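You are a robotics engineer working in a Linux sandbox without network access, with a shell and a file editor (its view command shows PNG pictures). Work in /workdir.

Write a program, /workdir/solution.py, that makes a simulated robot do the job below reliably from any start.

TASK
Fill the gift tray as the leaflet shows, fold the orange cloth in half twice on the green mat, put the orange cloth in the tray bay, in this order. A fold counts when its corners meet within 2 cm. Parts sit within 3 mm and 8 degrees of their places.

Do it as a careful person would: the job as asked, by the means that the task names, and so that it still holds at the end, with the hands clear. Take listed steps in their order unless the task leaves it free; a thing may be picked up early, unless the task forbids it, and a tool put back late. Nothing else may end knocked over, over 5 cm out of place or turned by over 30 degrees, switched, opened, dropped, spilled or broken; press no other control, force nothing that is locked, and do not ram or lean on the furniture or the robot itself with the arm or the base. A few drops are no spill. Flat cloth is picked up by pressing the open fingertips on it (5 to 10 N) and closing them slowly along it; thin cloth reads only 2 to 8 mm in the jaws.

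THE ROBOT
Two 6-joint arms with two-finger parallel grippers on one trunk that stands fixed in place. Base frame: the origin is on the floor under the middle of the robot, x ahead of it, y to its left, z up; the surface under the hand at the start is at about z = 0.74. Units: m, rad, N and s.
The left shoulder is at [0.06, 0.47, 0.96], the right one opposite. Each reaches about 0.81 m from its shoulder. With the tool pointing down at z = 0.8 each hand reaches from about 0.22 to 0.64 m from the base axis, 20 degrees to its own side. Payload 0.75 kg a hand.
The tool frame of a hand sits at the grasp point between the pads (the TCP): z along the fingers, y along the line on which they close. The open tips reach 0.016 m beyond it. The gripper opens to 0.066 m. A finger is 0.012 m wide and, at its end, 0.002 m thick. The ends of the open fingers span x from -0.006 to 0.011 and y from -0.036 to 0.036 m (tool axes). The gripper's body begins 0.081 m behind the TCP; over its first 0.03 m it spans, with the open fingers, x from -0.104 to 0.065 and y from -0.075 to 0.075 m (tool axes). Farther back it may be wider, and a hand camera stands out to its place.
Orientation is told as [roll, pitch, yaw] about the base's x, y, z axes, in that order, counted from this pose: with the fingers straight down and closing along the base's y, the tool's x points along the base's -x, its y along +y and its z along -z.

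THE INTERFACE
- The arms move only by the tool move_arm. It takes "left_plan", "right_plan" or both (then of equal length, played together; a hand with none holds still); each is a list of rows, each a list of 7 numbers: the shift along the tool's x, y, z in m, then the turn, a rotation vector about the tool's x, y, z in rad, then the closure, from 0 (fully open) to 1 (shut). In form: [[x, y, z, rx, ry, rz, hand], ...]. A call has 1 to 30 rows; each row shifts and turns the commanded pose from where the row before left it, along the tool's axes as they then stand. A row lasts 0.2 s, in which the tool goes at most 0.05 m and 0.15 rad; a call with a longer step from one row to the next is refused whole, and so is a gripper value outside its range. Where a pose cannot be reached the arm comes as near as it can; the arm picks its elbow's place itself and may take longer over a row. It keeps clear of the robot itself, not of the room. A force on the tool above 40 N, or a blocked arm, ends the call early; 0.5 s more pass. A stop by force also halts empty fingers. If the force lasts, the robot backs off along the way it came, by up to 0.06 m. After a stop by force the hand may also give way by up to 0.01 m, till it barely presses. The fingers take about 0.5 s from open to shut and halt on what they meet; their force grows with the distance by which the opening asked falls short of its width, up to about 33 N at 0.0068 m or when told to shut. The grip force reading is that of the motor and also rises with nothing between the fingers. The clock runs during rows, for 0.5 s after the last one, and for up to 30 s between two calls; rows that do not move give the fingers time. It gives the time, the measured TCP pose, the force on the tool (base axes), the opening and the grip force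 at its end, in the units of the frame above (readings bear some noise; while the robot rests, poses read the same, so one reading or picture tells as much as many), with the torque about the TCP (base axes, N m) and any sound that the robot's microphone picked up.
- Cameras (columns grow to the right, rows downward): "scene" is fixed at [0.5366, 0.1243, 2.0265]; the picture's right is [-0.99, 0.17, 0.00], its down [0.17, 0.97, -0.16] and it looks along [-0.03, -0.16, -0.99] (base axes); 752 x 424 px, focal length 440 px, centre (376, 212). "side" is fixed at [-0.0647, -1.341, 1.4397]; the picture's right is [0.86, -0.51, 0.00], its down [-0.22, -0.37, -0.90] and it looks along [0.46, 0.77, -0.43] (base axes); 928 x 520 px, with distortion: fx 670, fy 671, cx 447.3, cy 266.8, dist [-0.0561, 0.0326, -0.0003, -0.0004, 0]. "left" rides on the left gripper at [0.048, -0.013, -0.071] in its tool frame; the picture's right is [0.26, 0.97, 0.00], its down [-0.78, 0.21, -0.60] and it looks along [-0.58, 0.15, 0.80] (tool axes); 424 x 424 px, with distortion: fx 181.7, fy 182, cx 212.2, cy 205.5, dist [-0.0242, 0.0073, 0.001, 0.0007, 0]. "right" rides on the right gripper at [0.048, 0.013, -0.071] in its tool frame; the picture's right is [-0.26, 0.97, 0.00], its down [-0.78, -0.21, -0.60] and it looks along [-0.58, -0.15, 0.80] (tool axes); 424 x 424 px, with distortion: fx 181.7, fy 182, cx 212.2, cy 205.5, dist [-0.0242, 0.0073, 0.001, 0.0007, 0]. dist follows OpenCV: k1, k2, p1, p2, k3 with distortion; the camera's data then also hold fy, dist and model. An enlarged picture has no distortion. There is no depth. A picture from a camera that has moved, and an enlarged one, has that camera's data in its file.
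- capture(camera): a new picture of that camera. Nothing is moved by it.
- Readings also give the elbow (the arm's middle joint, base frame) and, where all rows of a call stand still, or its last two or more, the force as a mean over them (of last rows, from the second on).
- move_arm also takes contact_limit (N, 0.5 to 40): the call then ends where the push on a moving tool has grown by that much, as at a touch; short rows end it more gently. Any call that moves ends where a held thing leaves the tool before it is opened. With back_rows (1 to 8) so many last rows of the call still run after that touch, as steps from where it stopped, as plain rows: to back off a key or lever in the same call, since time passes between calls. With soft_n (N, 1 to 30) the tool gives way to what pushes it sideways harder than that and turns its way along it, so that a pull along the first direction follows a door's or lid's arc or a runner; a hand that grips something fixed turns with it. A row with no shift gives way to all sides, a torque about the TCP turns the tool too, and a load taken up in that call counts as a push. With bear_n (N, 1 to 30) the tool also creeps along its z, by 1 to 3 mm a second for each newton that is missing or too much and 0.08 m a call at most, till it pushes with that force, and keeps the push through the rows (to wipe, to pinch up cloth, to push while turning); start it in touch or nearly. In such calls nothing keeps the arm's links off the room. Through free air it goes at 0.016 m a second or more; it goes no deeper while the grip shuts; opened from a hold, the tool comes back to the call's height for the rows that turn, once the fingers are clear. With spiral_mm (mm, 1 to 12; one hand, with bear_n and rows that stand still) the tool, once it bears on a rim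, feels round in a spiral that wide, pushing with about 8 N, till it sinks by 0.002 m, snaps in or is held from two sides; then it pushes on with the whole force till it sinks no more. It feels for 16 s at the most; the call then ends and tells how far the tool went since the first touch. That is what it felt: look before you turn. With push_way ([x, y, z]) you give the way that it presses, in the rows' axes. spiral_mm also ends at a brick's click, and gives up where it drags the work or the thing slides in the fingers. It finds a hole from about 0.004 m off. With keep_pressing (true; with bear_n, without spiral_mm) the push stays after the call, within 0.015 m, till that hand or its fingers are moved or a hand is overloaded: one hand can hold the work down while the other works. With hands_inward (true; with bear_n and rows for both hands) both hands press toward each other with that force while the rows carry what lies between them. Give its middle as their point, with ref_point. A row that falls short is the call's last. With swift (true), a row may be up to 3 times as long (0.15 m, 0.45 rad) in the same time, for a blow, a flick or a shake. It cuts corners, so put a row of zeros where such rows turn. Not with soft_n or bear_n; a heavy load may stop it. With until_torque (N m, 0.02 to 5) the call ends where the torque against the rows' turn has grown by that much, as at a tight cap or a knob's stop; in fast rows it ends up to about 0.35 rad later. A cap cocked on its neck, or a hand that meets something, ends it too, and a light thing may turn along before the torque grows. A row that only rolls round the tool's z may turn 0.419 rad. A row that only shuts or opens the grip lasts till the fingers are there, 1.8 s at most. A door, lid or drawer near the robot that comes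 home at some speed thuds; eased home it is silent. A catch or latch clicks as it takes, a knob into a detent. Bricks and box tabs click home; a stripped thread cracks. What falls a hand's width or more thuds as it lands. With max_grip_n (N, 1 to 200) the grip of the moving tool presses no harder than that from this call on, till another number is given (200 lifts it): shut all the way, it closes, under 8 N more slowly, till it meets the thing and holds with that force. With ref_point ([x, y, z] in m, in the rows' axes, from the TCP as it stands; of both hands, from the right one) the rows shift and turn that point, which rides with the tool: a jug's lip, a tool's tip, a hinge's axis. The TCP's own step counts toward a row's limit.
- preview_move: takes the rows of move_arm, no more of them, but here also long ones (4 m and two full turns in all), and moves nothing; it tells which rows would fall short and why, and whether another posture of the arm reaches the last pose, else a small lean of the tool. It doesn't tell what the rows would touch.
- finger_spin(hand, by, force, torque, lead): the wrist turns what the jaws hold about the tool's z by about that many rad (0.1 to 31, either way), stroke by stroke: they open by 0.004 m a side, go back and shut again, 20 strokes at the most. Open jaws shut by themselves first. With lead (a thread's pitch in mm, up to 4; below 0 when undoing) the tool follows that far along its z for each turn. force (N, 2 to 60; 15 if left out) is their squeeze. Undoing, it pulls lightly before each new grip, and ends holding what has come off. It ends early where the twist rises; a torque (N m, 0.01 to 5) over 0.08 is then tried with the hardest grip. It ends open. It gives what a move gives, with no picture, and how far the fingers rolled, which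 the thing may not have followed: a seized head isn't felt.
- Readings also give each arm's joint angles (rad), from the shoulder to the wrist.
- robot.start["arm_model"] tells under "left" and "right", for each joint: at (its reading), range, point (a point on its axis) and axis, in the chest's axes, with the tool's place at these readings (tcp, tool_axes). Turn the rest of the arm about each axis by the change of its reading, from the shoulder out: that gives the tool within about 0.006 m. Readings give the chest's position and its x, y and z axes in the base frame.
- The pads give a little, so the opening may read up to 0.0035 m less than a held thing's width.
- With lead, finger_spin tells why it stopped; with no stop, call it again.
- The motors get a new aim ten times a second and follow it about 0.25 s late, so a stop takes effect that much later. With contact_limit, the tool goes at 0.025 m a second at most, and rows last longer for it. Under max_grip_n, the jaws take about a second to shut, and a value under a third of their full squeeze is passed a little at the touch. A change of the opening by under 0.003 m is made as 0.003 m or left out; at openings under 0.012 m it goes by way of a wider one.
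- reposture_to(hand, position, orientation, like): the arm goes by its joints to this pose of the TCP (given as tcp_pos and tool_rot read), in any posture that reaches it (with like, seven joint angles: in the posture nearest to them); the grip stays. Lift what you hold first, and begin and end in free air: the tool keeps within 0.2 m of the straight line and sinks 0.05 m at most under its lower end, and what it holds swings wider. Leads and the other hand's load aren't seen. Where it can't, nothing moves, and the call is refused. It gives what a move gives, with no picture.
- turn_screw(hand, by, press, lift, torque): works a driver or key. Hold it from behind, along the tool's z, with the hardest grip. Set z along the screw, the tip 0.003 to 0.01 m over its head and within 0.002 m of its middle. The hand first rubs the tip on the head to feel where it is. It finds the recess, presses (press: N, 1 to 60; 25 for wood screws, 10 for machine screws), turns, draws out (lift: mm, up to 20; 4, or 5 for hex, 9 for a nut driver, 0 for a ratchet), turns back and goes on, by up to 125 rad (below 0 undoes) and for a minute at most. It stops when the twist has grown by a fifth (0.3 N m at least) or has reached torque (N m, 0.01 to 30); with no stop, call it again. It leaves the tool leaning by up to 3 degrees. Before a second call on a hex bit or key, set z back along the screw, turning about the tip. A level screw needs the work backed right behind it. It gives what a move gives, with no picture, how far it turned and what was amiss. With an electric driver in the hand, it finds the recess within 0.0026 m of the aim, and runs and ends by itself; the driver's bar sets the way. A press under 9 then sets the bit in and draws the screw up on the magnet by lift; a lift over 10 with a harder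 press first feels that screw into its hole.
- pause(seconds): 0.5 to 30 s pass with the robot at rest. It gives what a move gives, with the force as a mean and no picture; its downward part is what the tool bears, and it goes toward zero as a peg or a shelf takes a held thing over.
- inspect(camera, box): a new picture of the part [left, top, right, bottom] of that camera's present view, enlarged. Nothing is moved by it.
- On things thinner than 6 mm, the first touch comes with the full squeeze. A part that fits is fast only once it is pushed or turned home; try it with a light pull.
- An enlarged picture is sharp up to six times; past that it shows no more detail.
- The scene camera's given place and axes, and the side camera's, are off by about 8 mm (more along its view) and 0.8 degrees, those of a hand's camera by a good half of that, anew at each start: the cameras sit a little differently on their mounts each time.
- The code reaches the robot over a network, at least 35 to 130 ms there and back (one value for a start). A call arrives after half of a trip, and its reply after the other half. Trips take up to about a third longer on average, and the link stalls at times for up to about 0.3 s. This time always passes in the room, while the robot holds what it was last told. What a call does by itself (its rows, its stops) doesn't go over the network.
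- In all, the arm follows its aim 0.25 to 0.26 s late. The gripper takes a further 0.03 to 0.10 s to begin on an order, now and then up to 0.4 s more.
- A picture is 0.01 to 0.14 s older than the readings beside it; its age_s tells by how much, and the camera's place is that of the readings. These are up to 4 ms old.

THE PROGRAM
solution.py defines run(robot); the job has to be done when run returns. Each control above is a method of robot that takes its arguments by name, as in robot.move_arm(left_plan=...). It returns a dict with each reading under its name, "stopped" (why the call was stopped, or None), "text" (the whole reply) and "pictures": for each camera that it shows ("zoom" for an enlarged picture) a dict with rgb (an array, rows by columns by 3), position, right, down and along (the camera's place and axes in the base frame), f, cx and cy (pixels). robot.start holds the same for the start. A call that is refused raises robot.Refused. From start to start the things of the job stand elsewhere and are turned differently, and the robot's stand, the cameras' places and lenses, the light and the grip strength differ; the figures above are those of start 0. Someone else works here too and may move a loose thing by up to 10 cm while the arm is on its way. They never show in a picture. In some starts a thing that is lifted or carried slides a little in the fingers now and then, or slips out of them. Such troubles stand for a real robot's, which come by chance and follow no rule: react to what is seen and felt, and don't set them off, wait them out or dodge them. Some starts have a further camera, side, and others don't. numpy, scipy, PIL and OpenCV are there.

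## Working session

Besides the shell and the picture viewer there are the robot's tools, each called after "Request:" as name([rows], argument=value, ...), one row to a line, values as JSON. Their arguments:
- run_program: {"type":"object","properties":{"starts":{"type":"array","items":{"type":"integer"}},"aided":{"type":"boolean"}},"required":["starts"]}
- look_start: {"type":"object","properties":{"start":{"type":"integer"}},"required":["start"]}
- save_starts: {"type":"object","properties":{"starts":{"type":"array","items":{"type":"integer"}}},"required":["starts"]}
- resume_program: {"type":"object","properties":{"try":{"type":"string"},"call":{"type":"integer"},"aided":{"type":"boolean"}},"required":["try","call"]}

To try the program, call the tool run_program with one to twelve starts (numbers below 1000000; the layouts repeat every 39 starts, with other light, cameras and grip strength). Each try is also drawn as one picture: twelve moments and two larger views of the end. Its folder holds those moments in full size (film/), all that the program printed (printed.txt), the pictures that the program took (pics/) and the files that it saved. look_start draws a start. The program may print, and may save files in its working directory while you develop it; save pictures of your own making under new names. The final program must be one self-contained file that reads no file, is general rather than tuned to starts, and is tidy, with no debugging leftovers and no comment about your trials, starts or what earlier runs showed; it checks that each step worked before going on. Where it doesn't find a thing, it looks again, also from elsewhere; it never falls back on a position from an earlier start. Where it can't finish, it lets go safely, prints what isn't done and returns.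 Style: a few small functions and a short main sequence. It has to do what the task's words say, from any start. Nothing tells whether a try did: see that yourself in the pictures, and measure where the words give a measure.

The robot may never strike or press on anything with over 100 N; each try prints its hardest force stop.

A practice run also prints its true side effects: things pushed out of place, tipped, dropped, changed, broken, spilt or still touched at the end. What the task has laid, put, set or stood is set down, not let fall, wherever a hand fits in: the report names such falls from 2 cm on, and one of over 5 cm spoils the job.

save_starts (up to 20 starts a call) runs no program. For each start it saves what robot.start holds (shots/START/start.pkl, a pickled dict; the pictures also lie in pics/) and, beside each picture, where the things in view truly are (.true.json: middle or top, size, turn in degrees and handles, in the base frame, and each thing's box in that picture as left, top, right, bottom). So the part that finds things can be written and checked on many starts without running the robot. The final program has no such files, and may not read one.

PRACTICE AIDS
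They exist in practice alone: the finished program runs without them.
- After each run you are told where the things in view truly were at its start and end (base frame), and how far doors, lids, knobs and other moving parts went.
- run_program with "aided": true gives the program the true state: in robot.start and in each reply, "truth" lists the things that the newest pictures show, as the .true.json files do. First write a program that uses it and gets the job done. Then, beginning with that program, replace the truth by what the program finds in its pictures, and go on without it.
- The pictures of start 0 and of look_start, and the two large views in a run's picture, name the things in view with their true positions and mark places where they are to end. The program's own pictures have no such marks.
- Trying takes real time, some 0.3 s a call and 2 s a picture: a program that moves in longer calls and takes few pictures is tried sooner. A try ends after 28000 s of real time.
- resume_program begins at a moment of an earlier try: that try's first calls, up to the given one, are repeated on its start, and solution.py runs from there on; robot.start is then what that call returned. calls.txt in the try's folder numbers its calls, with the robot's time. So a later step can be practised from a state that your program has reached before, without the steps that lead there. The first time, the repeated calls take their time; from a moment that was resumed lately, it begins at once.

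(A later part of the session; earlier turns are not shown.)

```bash
cd /workdir; cat src/b_arm.py; cat src/f_cloth.py
```

```text
# ---------------------------------------------------------------- arms

JOINTS = [0, 1, 3, 4, 5, 6]
# Half the way by which each joint's command can move before friction lets the joint follow,
# and how that and the joint's droop grow for each metre that the wrist is out from the shoulder.
PLAY = np.array([0.14, 0, 0.38, 0.25, 0.3, 0.2]) * DEG
MORE_PLAY, DROOP = np.outer((1.57, 2.5), np.eye(6)[1]) * DEG
SAG = np.array([0.0012] * 3 + [0.3 * DEG] * 3)
JAWS, REACH = 0.066, 0.597


def between(start, goal, step=0.03, count=1):
    """Tool poses that take the fingertips straight to goal and ease into it. Only short turns pass the back."""
    a, b = stance(start), stance(goal)
    if np.linalg.norm(six(inv(start) @ goal)[3:]) < 80 * DEG:
        b[3] = np.unwrap([a[3], b[3]])[1]
    steps = max(np.linalg.norm((b - a)[:3]) / step, np.linalg.norm((b - a)[3:]) / 0.12)
    shares = np.linspace(0, 1, int(max(count, np.ceil(steps))) + 1)[1:]
    eased = np.r_[shares[:-1], 1 - shares[0] / 3, 1] if step > 0.02 else shares
    return [tip_pose(s[:3], *s[3:]) for s in a + eased[:, None] * (b - a)]


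class Arm:
    """One arm with its hand and camera. Goals are true poses; the belief holds how the readings err."""

    def __init__(self, robot, belief, side):
        self.robot, self.belief, self.side = robot, belief, side
        model, chest = robot.start["arm_model"][side], np.array(robot.start["chest position"])
        self.rest, self.limits = np.array(model["at"])[JOINTS], np.array(model["range"])[JOINTS]
        self.pivots, self.axes = np.array(model["point"])[JOINTS] + chest, unit(np.array(model["axis"])[JOINTS])
        self.home = pose(model["tcp"] + chest, Rotation.from_matrix(np.transpose(model["tool_axes"])).as_rotvec())
        self.shoulder = self.pivots[1]
        self.keys = [f"{side} {what}" for what in ("joints", "tool", "sag", "mount", "base")]
        belief.reset(self.keys[0], 0, np.array([1, 1, 1, 2.5, 2.5, 2.5]) * DEG)
        belief.reset(self.keys[1], 0, [0.002] * 3 + [0.4 * DEG] * 3)
        belief.reset(self.keys[2], 0, SAG)
        belief.reset(self.keys[3], 0, [0.005] * 3 + [0.4 * DEG] * 3)
        belief.reset(self.keys[4], 0, [0.004, 0.004, 0.003])
        self.fingers = Fingers(self)
        self.q, self.slack, self.closure = self.rest, np.zeros(6), 0.0
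        self.read(robot.start)
        self.aim = self.q
        self.mount = inv(self.forward(self.q)[0]) @ View(robot.start["pictures"][side]).stated

    def forward(self, q):
        """The tool's pose and Jacobian at these joint angles."""
        T, pivots, axes = np.eye(4), [], []
        for pivot, axis, angle in zip(self.pivots, self.axes, q - self.rest):
            pivots.append(carry(T, pivot))
            axes.append(T[:3, :3] @ axis)
            turn = pose(rotvec=axis * angle)
            turn[:3, 3] = pivot - turn[:3, :3] @ pivot
            T = T @ turn
        T = T @ self.home
        return T, np.hstack([np.cross(axes, T[:3, 3] - pivots), axes]).T

    def solve(self, goal, q):
        for _ in range(25):
            T, J = self.forward(q)
            miss = np.r_[goal[:3, 3] - T[:3, 3], cv2.Rodrigues(goal[:3, :3] @ T[:3, :3].T)[0].ravel()]
            if abs(miss).max() < 1e-5:
                break
            step = np.linalg.solve(J.T @ J + 1e-6 * np.eye(6), J.T @ miss)
            q = np.clip(q + step / max(1, abs(step).max() / 0.4), *self.limits.T)
        return q

    def comfortable(self, T):
        """Joint angles from which solve finds the elbow-up posture for T."""
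        heading = np.arctan2(*(self.wrist(T) - self.shoulder)[1::-1])
        return np.array([heading, 0.45, 1.5, 0, 1.2, heading - stance(T)[3]])

    def wrist(self, T):
        return carry(T @ inv(self.home), self.pivots[4])

    def stretch(self, T):
        """How far the wrist is from the shoulder with the tool at T."""
        return np.linalg.norm(self.wrist(T) - self.shoulder)

    def reach(self, T):
        return np.hypot(*(self.wrist(T) - self.shoulder)[:2])

    def true(self, state=None):
        joints, tool, sag, _, base = ((state or self.belief)[k] for k in self.keys)
        return shifted(self.forward(self.q + joints)[0] @ nudge(tool + sag), base)

    def tip(self):
        return (self.true() @ TIP)[:3, 3]

    def pose(self, state):
        """Where the hand's camera truly is."""
        return self.true(state) @ self.mount @ nudge(state[self.keys[3]])

    def read(self, reply):
        roll, pitch, yaw = reply[f"{self.side}_tool_rot"]
        self.arrive(tool_pose(reply[f"{self.side}_tcp_pos"], yaw, -pitch, roll),
                    np.array(reply[f"{self.side}_joint angles"])[JOINTS])
        self.opening = reply[f"{self.side}_grip_width"]
        self.force = np.array(reply[f"{self.side}_contact_force"])

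    def arrive(self, reading, near):
        before, self.q = self.q, self.solve(reading, near)
        self.belief.fade(self.keys[2], np.exp(-np.linalg.norm(self.q - before) / 0.7), SAG)
        return self.q - before

    def look(self, box=None):
        if box is None:
            view = View(self.robot.capture(camera=self.side)["pictures"][self.side])
        else:
            view = View(self.robot.inspect(camera=self.side, box=[int(v) for v in box])["pictures"]["zoom"])
        self.arrive(view.stated @ inv(self.mount), self.q)
        return view

    def rows(self, path, closures):
        """Rows that lead the true tool along the path, each joint's command ahead by its play."""
        joints, tool, sag, _, base = (self.belief[k] for k in self.keys)
        q, aim, rows = self.q, self.forward(self.aim)[0], []
        bias = self.aim - self.q - self.slack + DROOP * self.reach(self.true())
        for goal, closure in zip(path, np.broadcast_to(closures, len(path))):
            goal = shifted(goal, -base) @ inv(nudge(tool + sag))
            goal = shifted(goal, -max(self.stretch(goal) - REACH, 0) * unit(self.wrist(goal) - self.shoulder))
            before, q = q, self.solve(goal, q + joints) - joints
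            loose = PLAY + MORE_PLAY * self.reach(goal)
            self.slack = np.clip(self.slack + 6 * (q - before), -loose, loose)
            self.aim = q + bias + self.slack - DROOP * self.reach(goal)
            row = six(inv(aim) @ self.forward(self.aim)[0])
            row /= max(1, np.linalg.norm(row[:3]) / 0.049, np.linalg.norm(row[3:]) / 0.148)
            aim = aim @ nudge(row)
            rows.append([*map(float, row), float(closure)])
        self.aim, self.closure = self.solve(aim, self.aim), rows[-1][6]
        return rows

    def still(self, closures):
        """Rows that only work the jaws."""
        self.closure = float(closures[-1])
        return [[0.0] * 6 + [float(c)] for c in closures]

    def go(self, goal, closure=None, step=0.03, **options):
        return self.follow(between(self.true(), goal, step), closure, **options)

    def follow(self, path, closure=None, **options):
        return play({self: self.rows(path, self.closure if closure is None else closure)}, **options)

    def feel_table(self, goal):
        """Sets a fingertip on the bare table at goal, and learns its height from that."""
        ends = [(x, y * self.opening / 2, 0.017) for x in (-0.0015, 0.0085) for y in (-1, 1)]

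        def height(state):
            return carry(self.true(state), ends)[:, 2].min() - TABLE

        self.go(shifted(goal, UP * (TABLE + 0.008 - carry(goal, ends)[:, 2].min())), step=0.012)
        h0 = height(self.belief)
        play({self: self.still([self.closure] * 8)}, bear_n=2)
        log('* feel', self.side, mm([h0, height(self.belief)]), self.force)
        if abs(height(self.belief)) < 0.012:
            self.belief.measure(self.keys, height, 0.001)

    def come_down(self, goal):
        """Backs off and comes down on the goal with a run-up in every joint, as they stick and jump from rest."""
        tip = (goal @ TIP)[:3, 3]
        out = unit((tip - self.shoulder) * (1, 1, 0))
        lean = (2.5 * np.cross(out, UP) + 1.5 * out) * DEG
        self.follow([pose(tip + UP * 0.01 * share, lean * share) @ pose(-tip) @ goal for share in (1, 1, 0.5, 0, 0, 0)])


def play(plans, **options):
    """Plays the rows of one or both arms. Tells whether all of them ran."""
    arms = list(plans)
    for first in range(0, len(plans[arms[0]]), 30):
        reply = arms[0].robot.move_arm(**{f"{a.side}_plan": plans[a][first:first + 30] for a in arms}, **options)
        cut_short = bool(reply["stopped"]) or "out of reach" in reply["text"]
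        for arm in arms:
            arm.read(reply)
            if cut_short or "bear_n" in options:
                arm.aim, arm.slack = arm.q, np.zeros(6)
        if cut_short:
            return False
    return True


def together(*ways, closure=None, step=0.03):
    """Takes arms along their ways in step with each other. Each way maps the arms to their next poses."""
    paths = {arm: [arm.true()] for arm in ways[0]}
    for way in ways:
        count = max(len(between(paths[arm][-1], way[arm], step)) for arm in paths)
        for arm, path in paths.items():
            path += between(path[-1], way[arm], step, count)
    return play({arm: arm.rows(path[1:], arm.closure if closure is None else closure) for arm, path in paths.items()})


def work_jaws(arms, opening, rows=3, **options):
    """Opens or shuts the jaws of arms at rest."""
    return play({arm: arm.still(np.linspace(arm.closure, 1 - opening / JAWS, rows + 1)[1:]) for arm in arms}, **options)


class Overhead:
    """The fixed camera above the table."""
    keys = ["scene"]

    def __init__(self, robot, belief):
        self.robot, self.first = robot, View(robot.start["pictures"]["scene"])
        belief.reset("scene", 0, [0.008, 0.008, 0.016] + [0.8 * DEG] * 3)

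    def pose(self, state):
        return self.first.stated @ nudge(state["scene"])

    def look(self, box=None):
        if box is None:
            return View(self.robot.capture(camera="scene")["pictures"]["scene"])
        return View(self.robot.inspect(camera="scene", box=[int(v) for v in box])["pictures"]["zoom"])


def box_round(view, camera, points, margin=4):
    """The part of the camera's view that holds these points."""
    pixels = view.project(carry(inv(camera), points))
    low = np.clip(pixels.min(0) - margin, 0, view.size - 24)
    return np.r_[low, np.clip(pixels.max(0) + margin, low + 24, view.size)]


# ---------------------------------------------------------------- seeing the cloth

# Corners and edge middles, from the near left corner round by the right: the edge middles are odd.
RING = np.array([(-1, 1), (-1, 0), (-1, -1), (0, -1), (1, -1), (1, 0), (1, 1), (0, 1)])


def cloth_from_above(bench, low=(0.15, -0.25), high=(0.8, 0.55)):
    """An overhead view, and the points where it shows the cloth on the mat."""
    view, chart = bench.from_above(low, high, 0.002)
    free = bench.on_mat(chart.points, 0.005) & (bench.beyond_tray(chart.points) > 0.015)
    points = chart.largest(is_warm(chart.rgb) & free, 0.03, 0.01)
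    if len(points) < 2000:
        raise Trouble("the cloth was not found on the mat")
    return view, points


def trace(bench, view, sheet, search=1.0):
    fit = Fit(bench.belief, view, bench.overhead, [*sheet.hems, bench.tray, bench.mat], [bench.tray], search)
    fit.keep()
    bench.last = view, fit


def find_cloth(bench):
    view, points = cloth_from_above(bench)
    x, y, yaw, *half = rectangle_round(points)
    sheet = Sheet(bench.belief, (x, y, yaw), RING * half, [0.004, 0.004, 0.02], 0.006)
    trace(bench, view, sheet)
    return sheet


def frame(sheet, belief):
    """The middle of the sheet's corners, its yaw, and its axes ahead and to the left."""
    corners = sheet.points(belief)[::len(sheet.hems) // 4]
    ahead = unit(corners[2:].sum(0) - corners[:2].sum(0))
    return corners.mean(0), np.arctan2(ahead[1], ahead[0]), ahead, np.cross(UP, ahead)


# ---------------------------------------------------------------- handling the cloth

def leaning(point, yaw=0.0, ahead=0.0, left=0.0):
    """The tool's pose with the fingertips at point, turned by yaw, then pointing ahead and to the left by degrees."""
    lean = pose(point, (left * DEG, 0, 0)) @ pose(rotvec=(0, -ahead * DEG, 0))
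    return lean @ tool_pose((0, 0, 0), yaw * DEG) @ inv(TIP)


def reaching(arm, point, yaw, heading=None, ahead=0.0):
    """The pose nearest to this one in which the arm reaches point, by leaning along heading or from the shoulder."""
    heading = np.arctan2(*(point - arm.shoulder)[1::-1]) if heading is None else heading
    for tilt in np.arange(50) * DEG:
        T = pose(point, tilt * np.array([np.sin(heading), -np.cos(heading), 0])) @ leaning((0, 0, 0), yaw / DEG, ahead)
        if arm.stretch(T) < 0.58:
            break
    return T


def raised(goals, height):
    return {arm: shifted(goal, UP * height) for arm, goal in goals.items()}


def has_cloth(*arms):
    return all(0.0007 < arm.opening < 0.009 for arm in arms)


def hover(bench, goals, sheet, opening):
    """Brings the hands over the poses that goals() gives and looks at the sheet from there."""
    together(raised(goals(), 0.09), closure=1 - opening / JAWS, step=0.04)
    for arm in goals():
        bench.sight(arm, sheet.hems)


def press_and_close(goals, opening, force, rows):
    together(raised(goals, 0.012), step=0.015)
    together(raised(goals, 0.002), step=0.004)
    play({arm: arm.still([arm.closure] * 3) for arm in goals}, bear_n=force)
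    work_jaws(goals, opening, rows, bear_n=force)


def crease(bench):
    """Gathers a crease across the middle of the cloth, so that both hands can take it by its ends."""
    arm, sheet = bench.left, find_cloth(bench)

    def middle():
        centre, yaw, _, left = frame(sheet, bench.belief)
        return {arm: reaching(arm, centre + 0.02 * left, yaw - 90 * DEG, yaw - 90 * DEG)}

    arm.go(tool_pose(frame(sheet, bench.belief)[0] + (-0.1, 0.17, 0.2), -30 * DEG), step=0.045)
    bench.sight(arm, sheet.hems)
    hover(bench, middle, sheet, 0.05)
    log('flat', *[mm(d[:2]) for d in sheet.points(bench.belief)[::2] - corners()])
    press_and_close(middle(), 0.008, 4, 6)
    together(raised(middle(), 0.012), step=0.005)
    work_jaws([arm], 0.03, 2)
    bench.park(arm)


def take_by_crease(bench):
    """Pinches the middles of the left and right edges. Gives how much cloth lies between the hands."""
    sheet = find_cloth(bench)
    cv2.imwrite('fit%03d.jpg' % ROBOT.n, draw(*bench.last))

    def ends():
        points, (_, yaw, ahead, left) = sheet.points(bench.belief), frame(sheet, bench.belief)
        goals = {}
        for arm, sign, i in ((bench.left, 1, 7), (bench.right, -1, 3)):
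            between_corners = (points[i - 1] + points[(i + 1) % 8]) / 2
            point = points[i] + ahead * (ahead @ (between_corners - points[i])) - sign * 0.022 * left
            goals[arm] = reaching(arm, point, yaw - sign * 90 * DEG, yaw - sign * 90 * DEG)
        return goals

    hover(bench, ends, sheet, 0.042)
    log('creased', *[mm(d[:2]) for d in sheet.points(bench.belief)[::2] - corners()])
    press_and_close(ends(), 0, 2, 8)
    if max(arm.opening for arm in bench.arms) > 0.006:
        work_jaws(bench.arms, 0, 4, bear_n=2)
    points, left = sheet.points(bench.belief), frame(sheet, bench.belief)[3]
    return CLOTH - (points[7] - bench.left.tip()) @ left - (bench.right.tip() - points[3]) @ left


def lay_down(bench, span, x, y):
    """Lifts the cloth by its crease and lays it down doubled, with the crease at x on its far side."""
    way = bench.left.tip() - bench.right.tip()
    start, yaw = (bench.left.tip() + bench.right.tip()) / 2, np.arctan2(-way[0], way[1])

    def hands(centre, height, ahead=0.0, yaw=0.0):
        half = (span / 2 - 0.002) * np.array([-np.sin(yaw), np.cos(yaw), 0])
        return {arm: reaching(arm, np.r_[centre[:2], TABLE + height] + sign * half, yaw - sign * 90 * DEG, None, ahead)
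                for arm, sign in zip(bench.arms, (1, -1))}

    back = np.array([x - LAYING[-1][0], y, 0])
    together(hands(start, 0.06, 0, yaw), hands((start + back) / 2, 0.19, 0, yaw), hands(back, 0.19, -20), step=0.02)
    together(*[hands(back + (s, 0, 0), height, ahead) for s, height, ahead in LAYING], step=0.012)
    work_jaws([bench.left], 0.02, 1)
    bench.park(bench.left)


LAYING = [(0, 0.146, -20), (0.03, 0.13, -20), (0.075, 0.113, -20), (0.125, 0.085, -15), (0.175, 0.035, -10),
          (0.205, 0.006, 0)]


def gather(arm, jaws, opening, height):
    """Comes down open and shuts while the hand moves so that one finger stays put. jaws gives the hand's poses."""
    above = jaws(opening, 0.02)
    arm.follow(between(arm.true(), above, 0.015) + between(above, jaws(opening, height), 0.004))
    openings = np.r_[np.linspace(opening, 0, 12)[1:], 0, 0]
    arm.follow([jaws(width, height) for width in openings], 1 - openings / JAWS)
    return has_cloth(arm)


def outmost(bench, guess, way):
    """The cloth's corner that points this way, as the left hand's camera shows it on the level of guess, or None."""
    arm = bench.left
    chart = Chart(arm.look(), arm.pose(bench.belief), guess - 0.07, guess + 0.07, 0.001, guess[2])
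    points = chart.largest(is_orange(chart.rgb), 0.003)
    if len(points) > 150:
        corner = points[np.argmax(points @ way)]
        if chart.seen[np.linalg.norm(chart.points - corner, axis=-1) < 0.005].all():
            return corner


def scoop(bench, opening=0.056):
    """The right hand tips its end of the cloth up; the left one slides a finger under the corner and takes it."""
    arm, rays = bench.left, []
    bench.right.go(leaning((0.415, -0.05, TABLE + 0.075), 90, 0, -10), step=0.012)
    corner = bench.right.tip() + (-0.125, -0.045, -0.05)

    def low_finger(*shift, opening=opening):
        return leaning(corner + shift, 97, 46) @ pose((0, -opening / 2, 0))

    together(*[{arm: leaning((0.3, y, 0.96), yaw, ahead)} for y, yaw, ahead in
               ((0.35, -95, 0), (0.25, -160, 0), (0.12, -225, 15), (0.02, -255, 30))],
             closure=1 - opening / JAWS, step=0.045)
    for place in ((-0.035, -0.015, 0.05), (-0.03, 0.035, 0.01)):
        arm.go(low_finger(*place), step=0.025)
        bench.sight(arm)
        point = outmost(bench, corner, (-1, -1, 0))
        if point is None:
            raise Trouble("the lifted corner of the cloth was not seen")
        way = arm.pose(bench.belief)[:3, 3] - point
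        rays.append((point, way / way[2]))
    (p, u), (q, v) = rays
    corner = (p + q + (u + v) * ((q - p) @ (u - v)) / ((u - v) @ (u - v) + 0.04)) / 2
    C = corners() + UP * TABLE; log('* tri', mm(corner - C[2]), 'C2', mm(C[2] - UP * TABLE), 'C1', mm(C[1] - C[2]))
    along = unit((bench.right.tip() - corner) * (1, 1, 0))
    inside = 0.024 * along + 0.02 * np.cross(UP, along)
    low = UP * max(-0.02, TABLE + 0.003 - corner[2])
    together(*[{arm: low_finger(*inside + low + (x, 0, 0))} for x in (-0.045, 0)], step=0.008)
    side([corner + (.04, 0, 0)], .06)
    shares = np.r_[np.linspace(0.1, 1, 10), 1, 1]
    arm.follow([low_finger(*inside + low * (1 - t), opening=opening * (1 - t)) for t in shares],
               1 - opening * (1 - shares) / JAWS)
    ear(bench, 'shut'); side([corner + (.04, 0, 0)], .06)


# Steps of the turn: how far short of the lower corner and how high the hands are, the left hand's yaw and lean
# ahead, and the right hand's yaw.
TURNING = [(0.16, 0.115, 215, 48, -30), (0.11, 0.07, 248, 45, -60), (0.06, 0.04, 266, 45, -85),
           (0.03, 0.026, 268, 45, -90)]


def turn_over(bench, dx=0.02):
    """Both hands draw the right end up and back, then pull it low over the rest till the corners meet."""
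    left, right = bench.arms
    span = np.linalg.norm(left.tip() - right.tip())
    log('* span %.3f' % span)

    def hands(x, y, height, yaw, ahead, far_yaw, heading=0.0, rise=0.0, more=0.008):
        far = np.array([x + np.sqrt((span + more) ** 2 - rise ** 2), y, TABLE + height + rise])
        return {left: pose((x, y, TABLE + height), UP * heading * DEG) @ leaning((0, 0, 0), yaw, ahead),
                right: reaching(right, far, far_yaw * DEG)}

    together(hands(0.31, -0.095, 0.075, 115, 50, 70, rise=0.03, more=0.002),
             hands(0.31, -0.115, 0.12, 150, 50, 35, -8, rise=0.02, more=0.005),
             hands(0.31, -0.125, 0.155, 185, 50, 0, -15), step=0.012)
    ear(bench, 'hung'); side([left.tip() + (.06, 0.05, -.07)], .13)
    corner = np.array([0.315, 0.085, TABLE + 0.002])
    for back, *rest in TURNING:
        seen = outmost(bench, corner, (-1, 1, 0))
        corner = corner if seen is None else seen
        C = corners(); log('* C3', mm(C[3][:2]), mm(C[0] - C[3]), 'seen', seen is not None and mm((seen - C[3])[:2]))
        together(hands(corner[0] + dx, corner[1] - back, *rest), step=0.012); side([left.tip() * (1, 1, 0) + (.06, 0, .77)], .11)
    cp(bench, 'turned')
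    return corner


def let_fall(bench, corner, dx=0.02, short=0.014):
    """The right hand lets go; the left one lays its corner on the lower one and draws back."""
    left, right = bench.arms
    right.go(shifted(right.true(), (0, 0.012, -0.008)), step=0.008)
    work_jaws([right], 0.016, 1)
    far = right.tip()
    bench.park(right); side([far - (.06, 0.03, .01)], .11)
    seen = outmost(bench, corner, (-1, 1, 0))
    corner = corner if seen is None else seen
    C = corners(); log('* C3', mm(C[3][:2]), mm(C[0] - C[3]), 'seen', seen is not None and mm((seen - C[3])[:2]))
    point = corner + (dx, -short, 0.016)
    left.go(leaning(point, 268, 45), step=0.006)
    ear(bench, 'laid'); t = left.tip()
    work_jaws([left], 0.016, 1)
    left.go(shifted(left.true(), (-0.035, 0, 0.004)), step=0.01)
    bench.park(left); side([far - (.06, 0.03, .01)], .11)
    C = four(bench, 'FOLD2'); log('* fell', mm((C[1] - t)[:2]), mm((C[2] - t)[:2]))


def take_by_fold(bench, along=0.85, inside=0.035, opening=0.05, height=-0.002):
    """The right hand pins the cloth behind its last fold and gathers the fold against that finger."""
    arm, sheet = bench.right, find_cloth(bench)
    cv2.imwrite('fit%03d.jpg' % ROBOT.n, draw(*bench.last)); bench.last = None
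    points = sheet.points(bench.belief)
    fold = np.r_[points[2, 0] + along * (points[4, 0] - points[2, 0]), points[3, 1:]]

    def jaws(opening, height):
        return leaning(fold + (0, inside - opening / 2, height), 0, 10)

    arm.go(jaws(opening, 0.1), 1 - opening / JAWS, step=0.04)
    bench.sight(arm)
    gather(arm, jaws, opening, height)
    four(bench, 'shut')


def draw_into_bay(bench, height=0.038):
    """Draws the folded cloth over the tray's rim and lets go of it in the bay."""
    arm, start = bench.right, bench.right.tip()
    x, y, _ = carry(bench.where(bench.tray), (BAY_X + 0.045, TRAY_Y, 0))
    way = [(start[0], start[1] - 0.01, height), (x, y + 0.01, height), (x, y - 0.09, height), (x, y - 0.15, 0.02),
           (x, y - 0.185, 0.011)]
    together(*[{arm: leaning(UP * TABLE + point, 0, 10)} for point in way], step=0.012)
    four(bench, 'drag')
    work_jaws([arm], 0.024, 1)
    arm.go(shifted(arm.true(), UP * 0.05), step=0.01)
    bench.park(arm)
```

```bash
cd /workdir; cat src/c_chart.py src/d_bench.py src/e_parts.py
```

```text
# ---------------------------------------------------------------- finding things by their colours

TINTS = {"stand": (0.68, 0.12), "blue jar": (0.0, 1.0), "bell": (0.63, -0.68), "green jar": (-0.4, -0.3),
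         "candlestick": (0.72, -0.68), "candle": (0.5, 0.27), "stick": (0.68, -0.1)}


class Chart:
    """A view laid out flat on a level: rows run along x, columns along y."""

    def __init__(self, view, camera, low, high, step, level=TABLE):
        x, y = np.meshgrid(np.arange(low[0], high[0], step), np.arange(low[1], high[1], step), indexing="ij")
        self.step, self.eye, self.points = step, camera[:3, 3], np.dstack([x, y, np.full(x.shape, level)])
        pixels = view.project(carry(inv(camera), self.points))
        self.seen = view.shows(pixels)
        self.rgb = view.colours(pixels) * self.seen[..., None]

    def cleaned(self, mask, narrowest, gaps=0.0):
        """The mask with small gaps closed and narrow strips left out."""
        mask = mask.astype(np.uint8)
        for kind, width in ((cv2.MORPH_CLOSE, gaps), (cv2.MORPH_OPEN, narrowest)):
            mask = cv2.morphologyEx(mask, kind, np.ones((int(width / self.step) | 1,) * 2))
        return mask

    def largest(self, mask, narrowest, gaps=0.0):
        """The points of the cleaned mask's largest patch."""
        count, labels, stats, _ = cv2.connectedComponentsWithStats(self.cleaned(mask, narrowest, gaps))
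        return self.points[labels == 1 + stats[1:, 4].argmax()] if count > 1 else np.zeros((0, 3))

    def tints(self):
        """The logs of red to green and of blue to green, counted from those of the mat."""
        logs = np.log(self.rgb + 8)
        tints = logs[..., ::2] - logs[..., 1:2]
        return (tints - np.median(tints[is_green(self.rgb)], 0)) * self.seen[..., None]

    def likeness(self, part, tile=40):
        """For each point, how much the picture looks as if the part stood there (up to 1)."""
        tints, reach = self.tints(), int(0.07 / self.step)
        own = np.exp(-((tints - TINTS[part.name]) ** 2).sum(-1) / 0.25)
        own *= np.clip(np.linalg.norm(tints, axis=-1) / 0.15 - 0.7, 0, 1)
        out, own = np.zeros(own.shape), np.pad(own, reach).astype(np.float32)
        grid = np.moveaxis(np.mgrid[-reach:reach + 1, -reach:reach + 1], 0, -1) * self.step
        for i, j in np.ndindex(*np.ceil(np.array(out.shape) / tile).astype(int)):
            rows, columns = slice(i * tile, (i + 1) * tile), slice(j * tile, (j + 1) * tile)
            window = own[i * tile:(i + 1) * tile + 2 * reach, j * tile:(j + 1) * tile + 2 * reach]
            if window[reach // 2:-reach // 2, reach // 2:-reach // 2].max() > 0.5:
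                away = self.points[rows, columns].mean((0, 1)) - self.eye
                gap = np.full(grid.shape[:2], 1.0)
                for z in part.levels[::2]:
                    grown = away[2] / (away[2] + z)
                    radius = np.interp(z, part.heights, part.radii) * grown
                    gap = np.minimum(gap, np.hypot(*np.moveaxis(grid - away[:2] * (grown - 1), -1, 0)) - radius)
                inside, ring = gap < 0, (gap > MM) & (gap < 4.5 * MM)
                shape = (inside / inside.sum() - ring / ring.sum()).astype(np.float32)
                out[rows, columns] = cv2.matchTemplate(window, shape, cv2.TM_CCORR)
        return out


def is_green(rgb):
    return (rgb[..., 1] > 1.25 * rgb[..., 0] + 3) & (rgb[..., 1] > 1.05 * rgb[..., 2])


def is_crimson(rgb):
    return (rgb[..., 0] > 1.7 * rgb[..., 1] + 8) & (rgb[..., 2] > 0.75 * rgb[..., 1])


def is_vivid(rgb):
    return rgb[..., 0] > 2 * rgb[..., 1:].min(-1) + 8


def is_warm(rgb):
    return (rgb[..., 0] > 0.97 * rgb[..., 1]) & (rgb[..., 0] > 1.25 * rgb[..., 2] + 28)


def is_orange(rgb):
    return is_warm(rgb) & (rgb[..., 1] > 1.5 * rgb[..., 2] + 8)


def rectangle_round(points):
    """x, y, yaw and half sides of the smallest rectangle round the points, with the yaw nearest to 0."""
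    centre, sides, degrees = cv2.minAreaRect((points[:, :2] / MM).astype(np.float32))
    quarters = round(degrees / 90)
    return np.r_[np.array(centre) * MM, (degrees - 90 * quarters) * DEG, np.roll(sides, quarters) * MM / 2]


def spot_parts(chart, parts, taken):
    """Where the parts stand in a chart: the clearest spots, shared out so that all fit best."""
    points = chart.points.reshape(-1, 3)
    maps = np.array([chart.likeness(part).ravel() for part in parts])
    for point in taken:
        maps[:, np.linalg.norm((points - point)[:, :2], axis=1) < 0.024] = 0
    scores, places = [], []
    for _ in range(len(parts) + 3):
        away = np.linalg.norm(points - points[maps.max(0).argmax()], axis=1)
        scores.append(maps[:, away < 0.012].max(1))
        places.append(points[away < 0.012][maps[:, away < 0.012].argmax(1)])
        maps[:, away < 0.022] = 0
    spots, owners = linear_sum_assignment(np.square(scores), maximize=True)
    return {parts[j]: places[i][j] for i, j in zip(spots, owners) if scores[i][j] > 0.45}


# ---------------------------------------------------------------- the table and all that is on it

PARKED = {"left": tool_pose((0.25, 0.45, 1.0), -30 * DEG), "right": tool_pose((0.24, -0.62, 1.0))}
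ON_TABLE = [0.05, 0.05, 1e-4, 1e-3, 1e-3]


class Trouble(Exception):
    """A step that could not be done."""


class Bench:
    """The robot, what it believes, and its ways of looking."""

    def __init__(self, robot):
        self.robot, self.belief = robot, Belief()
        self.left, self.right = self.arms = [Arm(robot, self.belief, side) for side in ("left", "right")]
        self.overhead = Overhead(robot, self.belief)
        self.tray, self.mat = Tray(), Oblong("mat", PALE, 0)
        self.parts = {name: Part(name) for name in PROFILES}
        self.leaflet, self.doubted = None, set()
        for arm in self.arms:
            Fit(self.belief, View(robot.start["pictures"][arm.side]), arm, [arm.fingers]).keep()

    def where(self, body):
        return body.pose(self.belief)

    def known(self):
        return [part for part in self.parts.values() if part.seat is not None]

    def on_mat(self, points, margin):
        x, y, yaw, *half = self.belief["mat"]
        return (abs(carry(inv(pose((x, y, 0), UP * yaw)), points)[..., :2]) < np.array(half) - margin).all(-1)

    def beyond_tray(self, points):
        """How far the points lie outside the tray, seen from straight above."""
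        return (abs(carry(inv(self.where(self.tray)), points)[..., :2]) - (TRAY_X, TRAY_Y)).max(-1)

    def park(self, *arms):
        together({arm: shifted(arm.true(), UP * max(TABLE + 0.17 - arm.tip()[2], 0)) for arm in arms},
                 {arm: PARKED[arm.side] for arm in arms}, step=0.045)

    def from_above(self, low, high, step, level=TABLE):
        """An enlarged overhead view of this stretch of the table, and its chart."""
        camera = self.overhead.pose(self.belief)
        corners = [(x, y, level) for x in (low[0], high[0]) for y in (low[1], high[1])]
        view = self.overhead.look(box_round(self.overhead.first, camera, corners))
        return view, Chart(view, camera, low, high, step, level)

    def survey(self):
        """Finds the tray, the mat, the leaflet and the loose parts from above."""
        view = self.overhead.look()
        chart = Chart(view, self.overhead.pose(self.belief), (0.15, -0.85), (1.0, 0.85), 0.004)
        lining = chart.largest(is_crimson(chart.rgb), 0.036, 0.012)
        green = chart.largest(is_green(chart.rgb) | is_vivid(chart.rgb), 0.02, 0.012)
        if min(len(lining), len(green)) < 200:
            raise Trouble("the tray and the mat were not found")
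        if "mat" not in self.belief:
            alike = chart.cleaned(is_green(chart.rgb) & (np.linalg.norm(chart.tints(), axis=-1) < 0.15), 0.028)
            green = np.vstack([green, chart.points[alike > 0]])
            self.belief.reset("mat", rectangle_round(green), [0.05, 0.05, 0.1, 0.02, 0.02])
        if "tray" not in self.belief or Fit(self.belief, view, self.overhead, [self.tray]).support[self.tray] < 0.45:
            self.belief.reset("tray", rectangle_round(lining)[:3], [0.05, 0.05, 0.1])
        Fit(self.belief, view, self.overhead, [self.tray, self.mat], [self.tray], search=0).keep()
        self.find_leaflet(chart)
        if any(part.carrier is None for part in self.parts.values()):
            y = self.belief["tray"][1]
            self.find_parts(self.overhead, *self.from_above((0.19, y - 0.15), (0.75, y + 0.42), 0.0015))

    def find_leaflet(self, chart):
        """Notes the near edge of the leaflet's foot as x for each y."""
        pale = (np.linalg.norm(chart.tints() - TINTS["candle"], axis=-1) < 0.3) & self.on_mat(chart.points, 0.015)
        card = chart.largest(pale & (chart.points[..., 0] > self.belief["tray"][0] + 0.18), 0.02, 0.03)
        ys = np.arange(-0.9, 0.9, 0.01)
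        self.leaflet = ys, np.array([card[abs(card[:, 1] - y) < 0.03, 0].min(initial=1.0) for y in ys])

    def find_parts(self, camera, view, chart):
        loose = [part for part in self.parts.values() if part.carrier is None]
        found = spot_parts(chart, loose, [self.where(p)[:3, 3] for p in self.known() if p.carrier is not None])
        for part in loose:
            part.seat = None
        for part, point in found.items():
            in_bay = (abs(carry(inv(self.where(self.tray)), point)[:2] - (BAY_X, 0)) < TRAY_Y).all()
            part.put(self.belief, None, pose(point + UP * FLOOR * in_bay), ON_TABLE)
        bodies = self.known() + [self.tray]
        Fit(self.belief, view, camera, bodies + [self.mat], bodies, search=0).keep()

    def sight(self, arm, hems=()):
        """Looks through the hand's camera and refines all that it sees. Gives the bodies that are not as believed."""
        view = arm.look()
        solid = [self.tray, arm.fingers] + self.known()
        bodies = [*solid, *hems, self.mat]
        fit = Fit(self.belief, view, arm, bodies, solid)
        amiss = [b for b in bodies if fit.counts[b] > 15 and fit.support[b] < 0.35 and b not in (self.mat, arm.fingers)]
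        if amiss:
            fit = Fit(self.belief, view, arm, [b for b in bodies if b not in amiss], solid)
        fit.keep()
        self.last = view, fit
        return amiss


# ---------------------------------------------------------------- picking and placing

# How far above each part's foot the fingertips take it, and its width there.
GRIPS = {"stand": (0.019, 0.026), "blue jar": (0.020, 0.036), "green jar": (0.020, 0.036), "bell": (0.056, 0.0134),
         "candlestick": (0.031, 0.026), "candle": (0.025, 0.020), "stick": (0.018, 0.012)}
PLATFORM_X = 0.176
IN_HAND = np.array([0.0015, 0.0007, 0.0015, 1 * DEG, 2 * DEG])
IN_PLACE = np.array([0.001, 0.001, 0.001, 1 * DEG, 1 * DEG])
ORDER = ["stand", "blue jar", "candlestick", "green jar", "bell", "stick", "candle"]


def hand_points(opening):
    """Points on the fingers, the gripper's body and the camera, in the tool's frame."""
    levels = [-0.081, -0.045, -0.028, -0.015, 0.017]
    points = [(x, side * (opening / 2 + y), z) for z in np.linspace(-0.081, 0.017, 15) for side in (-1, 1)
              for x in np.linspace(np.interp(z, levels, [-0.026, -0.023, -0.017, -0.0125, -0.004]),
                                   np.interp(z, levels, [0.026, 0.025, 0.019, 0.015, 0.01]), 3)
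              for y in np.linspace(0, np.interp(z, levels, [0.042, 0.042, 0.031, 0.015, 0.002]), 3)]
    points += [(x, y, -0.081) for x in np.linspace(-0.104, 0.065, 11) for y in np.linspace(-0.075, 0.075, 10)]
    points += [(-0.13, y, z) for y in (-0.04, 0, 0.04) for z in (-0.11, -0.16)]
    points += [(x, y, -0.06) for x in (0.035, 0.055, 0.07) for y in (-0.035, 0, 0.035)]
    return np.array(points)


def clearance(bench, points, spared=()):
    """How far the points are from the robot's platform, the leaflet, the tray and the parts."""
    x, y, height = (points - UP * TABLE).T
    gaps = [x - PLATFORM_X + 0.01, (np.interp(y, *bench.leaflet) + 0.5 * height - x) * 0.9 - 0.005]
    if bench.tray not in spared:
        gaps.append(np.maximum(bench.beyond_tray(points), (height - RIM) * 2))
    for part in bench.known():
        if part not in spared:
            way = points - bench.where(part)[:3, 3]
            widest = np.maximum.accumulate(part.radii[::-1])[::-1]
            out = np.hypot(way[:, 0], way[:, 1]) - np.interp(way[:, 2], part.heights, widest)
            gaps.append(np.where(way[:, 2] > part.height, np.hypot(np.maximum(out, 0), way[:, 2] - part.height), out))
    return np.min(gaps)


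def ease(bench, T, opening, spared):
    """How well the right hand can work at this pose: room round it, less what strains the arm. Under 0 is bad."""
    arm = bench.right
    q = arm.solve(T, arm.comfortable(T))
    strain = max(arm.stretch(shifted(T, UP * 0.04)) - 0.57, 0) + max(25 * DEG - q[4], 0) * 0.05
    strain += max(abs(q[5]) - 155 * DEG, 0) * 0.05 + np.linalg.norm((arm.forward(q)[0] - T)[:3, 3])
    return min(clearance(bench, carry(T, hand_points(opening)), spared), 0.014) - strain * 0.7


def home_of(bench, part):
    """What the part goes into, its seat there, and how deep the hole is."""
    if part.name in WELLS:
        return bench.tray, pose((WELL_X, WELLS[part.name][0], WELL_FLOOR)), RIM - WELL_FLOOR
    name, height = SOCKETS[part.name]
    return bench.parts[name], pose(UP * height), bench.parts[name].height - height


def placing_yaw(bench, part, tilt):
    """The best way to face when setting the part in its place, and its merit."""
    holder, seat, _ = home_of(bench, part)
    (height, width), foot = GRIPS[part.name], (bench.where(holder) @ seat)[:3, 3]
    inward = -np.sign(foot[1] - bench.belief["tray"][1])
    merits = {yaw: ease(bench, tip_pose(foot + UP * height, yaw, tilt), width + 0.01, (part, holder))
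              + 0.001 * inward * np.sin(yaw) for yaw in np.arange(-105, 106, 15) * DEG}
    return max(merits.items(), key=lambda item: item[1])


def plan_grasp(bench, part):
    """The yaw and tilt with the most room for the fingers, both at the part and at its place."""
    height, width = GRIPS[part.name]
    point, merits = bench.where(part)[:3, 3] + UP * height, {}
    for tilt in np.array([0, -10, 10, 18, 26, 34]) * DEG:
        later, there = placing_yaw(bench, part, tilt)
        for yaw in np.arange(-120, 151, 15) * DEG:
            here = ease(bench, tip_pose(point, yaw, tilt), width + 0.016, (part,))
            merits[yaw, tilt] = min(here, there) + 0.3 * (here + there) - 0.006 * abs(tilt) - 0.0004 * abs(yaw - later)
    return max(merits, key=merits.get)


def travel(bench, goal, part=None, closure=None):
    """Takes the right hand up, across and down to goal. A held part goes no higher than it needs to."""
    arm, start = bench.right, bench.right.true()
    points = hand_points(JAWS if part is None else arm.opening)
    if part is not None:
        points = np.vstack([points, carry(inv(start) @ bench.where(part), circle(part.radius, 0, 12))])
    for level in TABLE + np.arange(0.11 if part is None else 0.04, 0.2, 0.01):
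        a, b = (shifted(T, UP * max(level - (T @ TIP)[2, 3], 0)) for T in (start, goal))
        if min(clearance(bench, carry(T, points), (part,)) for T in between(a, b, 0.015)[1:] or [b]) > 0.014:
            break
    return arm.follow(between(start, a, 0.02) + between(a, b, 0.04) + between(b, goal, 0.02), closure)


def all_is_well(bench, part):
    """Looks through the right hand's camera. Tells whether the part, the tray and what is loose are as believed."""
    amiss = bench.sight(bench.right)
    if part in amiss and part.carrier is bench.right.fingers and holds(bench.right, part):
        bench.belief.loosen(part.name, IN_HAND * (2, 1, 4, 1, 5))
        amiss = bench.sight(bench.right)
    neighbours = {body for body in amiss if body is not bench.tray and body.carrier is None} - bench.doubted
    bench.doubted |= neighbours
    return not (neighbours or part in amiss or bench.tray in amiss)


def holds(arm, part):
    return 0.008 < arm.opening < 2 * part.radius + 0.002


def home_in(bench, part, goal, within, tries=4):
    """Looks and corrects till the fingertips are over the pose that goal() gives."""
    for left in range(tries, -1, -1):
        if not all_is_well(bench, part):
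            return False
        if not left or np.linalg.norm((bench.right.tip() - (goal() @ TIP)[:3, 3])[:2]) < within:
            return True
        bench.right.come_down(goal())


def pick(bench, part):
    """Takes the part from the table. Tells whether it is in the fingers."""
    arm, (height, width) = bench.right, GRIPS[part.name]
    yaw, tilt = plan_grasp(bench, part)

    def above(level):
        return tip_pose(bench.where(part)[:3, 3] + UP * level, yaw, tilt)

    travel(bench, above(part.height + 0.05), closure=1 - (width + 0.016) / JAWS)
    if not all_is_well(bench, part):
        return False
    arm.go(above(part.height + 0.005), step=0.015)
    if not home_in(bench, part, lambda: above(part.height + 0.005), 0.002):
        return False
    arm.go(above(height), step=0.008)
    if not home_in(bench, part, lambda: above(height), 0.0016, 3):
        return False
    work_jaws([arm], width - 0.004, 5)
    work_jaws([arm], 0, 2)
    if abs(arm.opening - width) > 0.0045:
        work_jaws([arm], width + 0.016)
        return False
    seat = inv(arm.true()) @ pose(bench.where(part)[:3, 3], UP * yaw)
    seat[1, 3] = 0
    part.put(bench.belief, arm.fingers, seat, IN_HAND)
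    return True


def misplacement(bench, part):
    """How far the part's foot is beside its place, how far above it, and by how much the part leans."""
    holder, seat, _ = home_of(bench, part)
    T = inv(bench.where(holder) @ seat) @ bench.where(part)
    return np.hypot(*T[:2, 3]), T[2, 3], np.hypot(*T[:2, 2])


def lower(bench, part, above):
    """Lowers the part in short steps for as long as it follows. Tells whether it stands on the bottom."""
    before = np.inf
    while True:
        bench.belief.loosen(part.name, IN_HAND / 2)
        seen = all_is_well(bench, part)
        beside, height, lean = misplacement(bench, part)
        log("down", part.name, np.round([beside / MM, height / MM, lean / DEG], 1), bench.right.force, true_off(bench, part))
        if not seen or beside > 0.0028 or lean > 6 * DEG:
            return False
        if height < 0.002 or height > before - 0.001:
            return height < 0.004
        before = height
        bench.right.follow([above(max(height - step, -0.001)) for step in (0.003, 0.006, 0.006)])


def place(bench, part):
    """Sets the held part into its place. Tells whether it was let go there."""
    arm, (holder, seat, depth) = bench.right, home_of(bench, part)
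    yaw, _ = placing_yaw(bench, part, stance(arm.true())[4])

    def above(level):
        foot = (bench.where(holder) @ seat)[:3, 3] + UP * level
        return pose(foot, UP * yaw) @ inv(bench.where(part)) @ arm.true()

    travel(bench, above(depth + 0.025), part)
    for _ in range(6):
        bench.belief.loosen(part.name, IN_HAND)
        if not (holds(arm, part) and all_is_well(bench, part)):
            return False
        arm.come_down(above(depth + 0.005))
        if not (home_in(bench, part, lambda: above(depth + 0.005), 0.0012) and holds(arm, part)):
            return False
        log("over", part.name, np.round(np.array(misplacement(bench, part)) / (MM, MM, DEG), 1), true_off(bench, part))
        arm.come_down(above(depth - 0.003))
        if lower(bench, part, above):
            work_jaws([arm], GRIPS[part.name][1] + 0.011, 4)
            part.put(bench.belief, holder, seat, IN_PLACE)
            arm.go(shifted(arm.true(), UP * (part.height - GRIPS[part.name][0] + 0.02)), step=0.01)
            return True
        log("miss*", part.name)
        arm.go(shifted(arm.true(), UP * (depth + 0.02 - misplacement(bench, part)[1])), step=0.01)
    return False


def set_part(bench, part):
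    """Gets one part into its place, looking afresh whenever something is not as believed."""
    arm = bench.right
    for _ in range(7):
        if part.seat is not None and (part.carrier is arm.fingers or pick(bench, part)) and place(bench, part):
            if part not in bench.sight(arm):
                return
        log("again", part.name, arm.opening)
        if part.carrier is not arm.fingers or not holds(arm, part):
            part.carrier = None
        bench.park(arm)
        bench.survey()
    raise Trouble(f"the {part.name} is not in its place")


def fill_tray(bench):
    for name in ORDER:
        set_part(bench, bench.parts[name])
```

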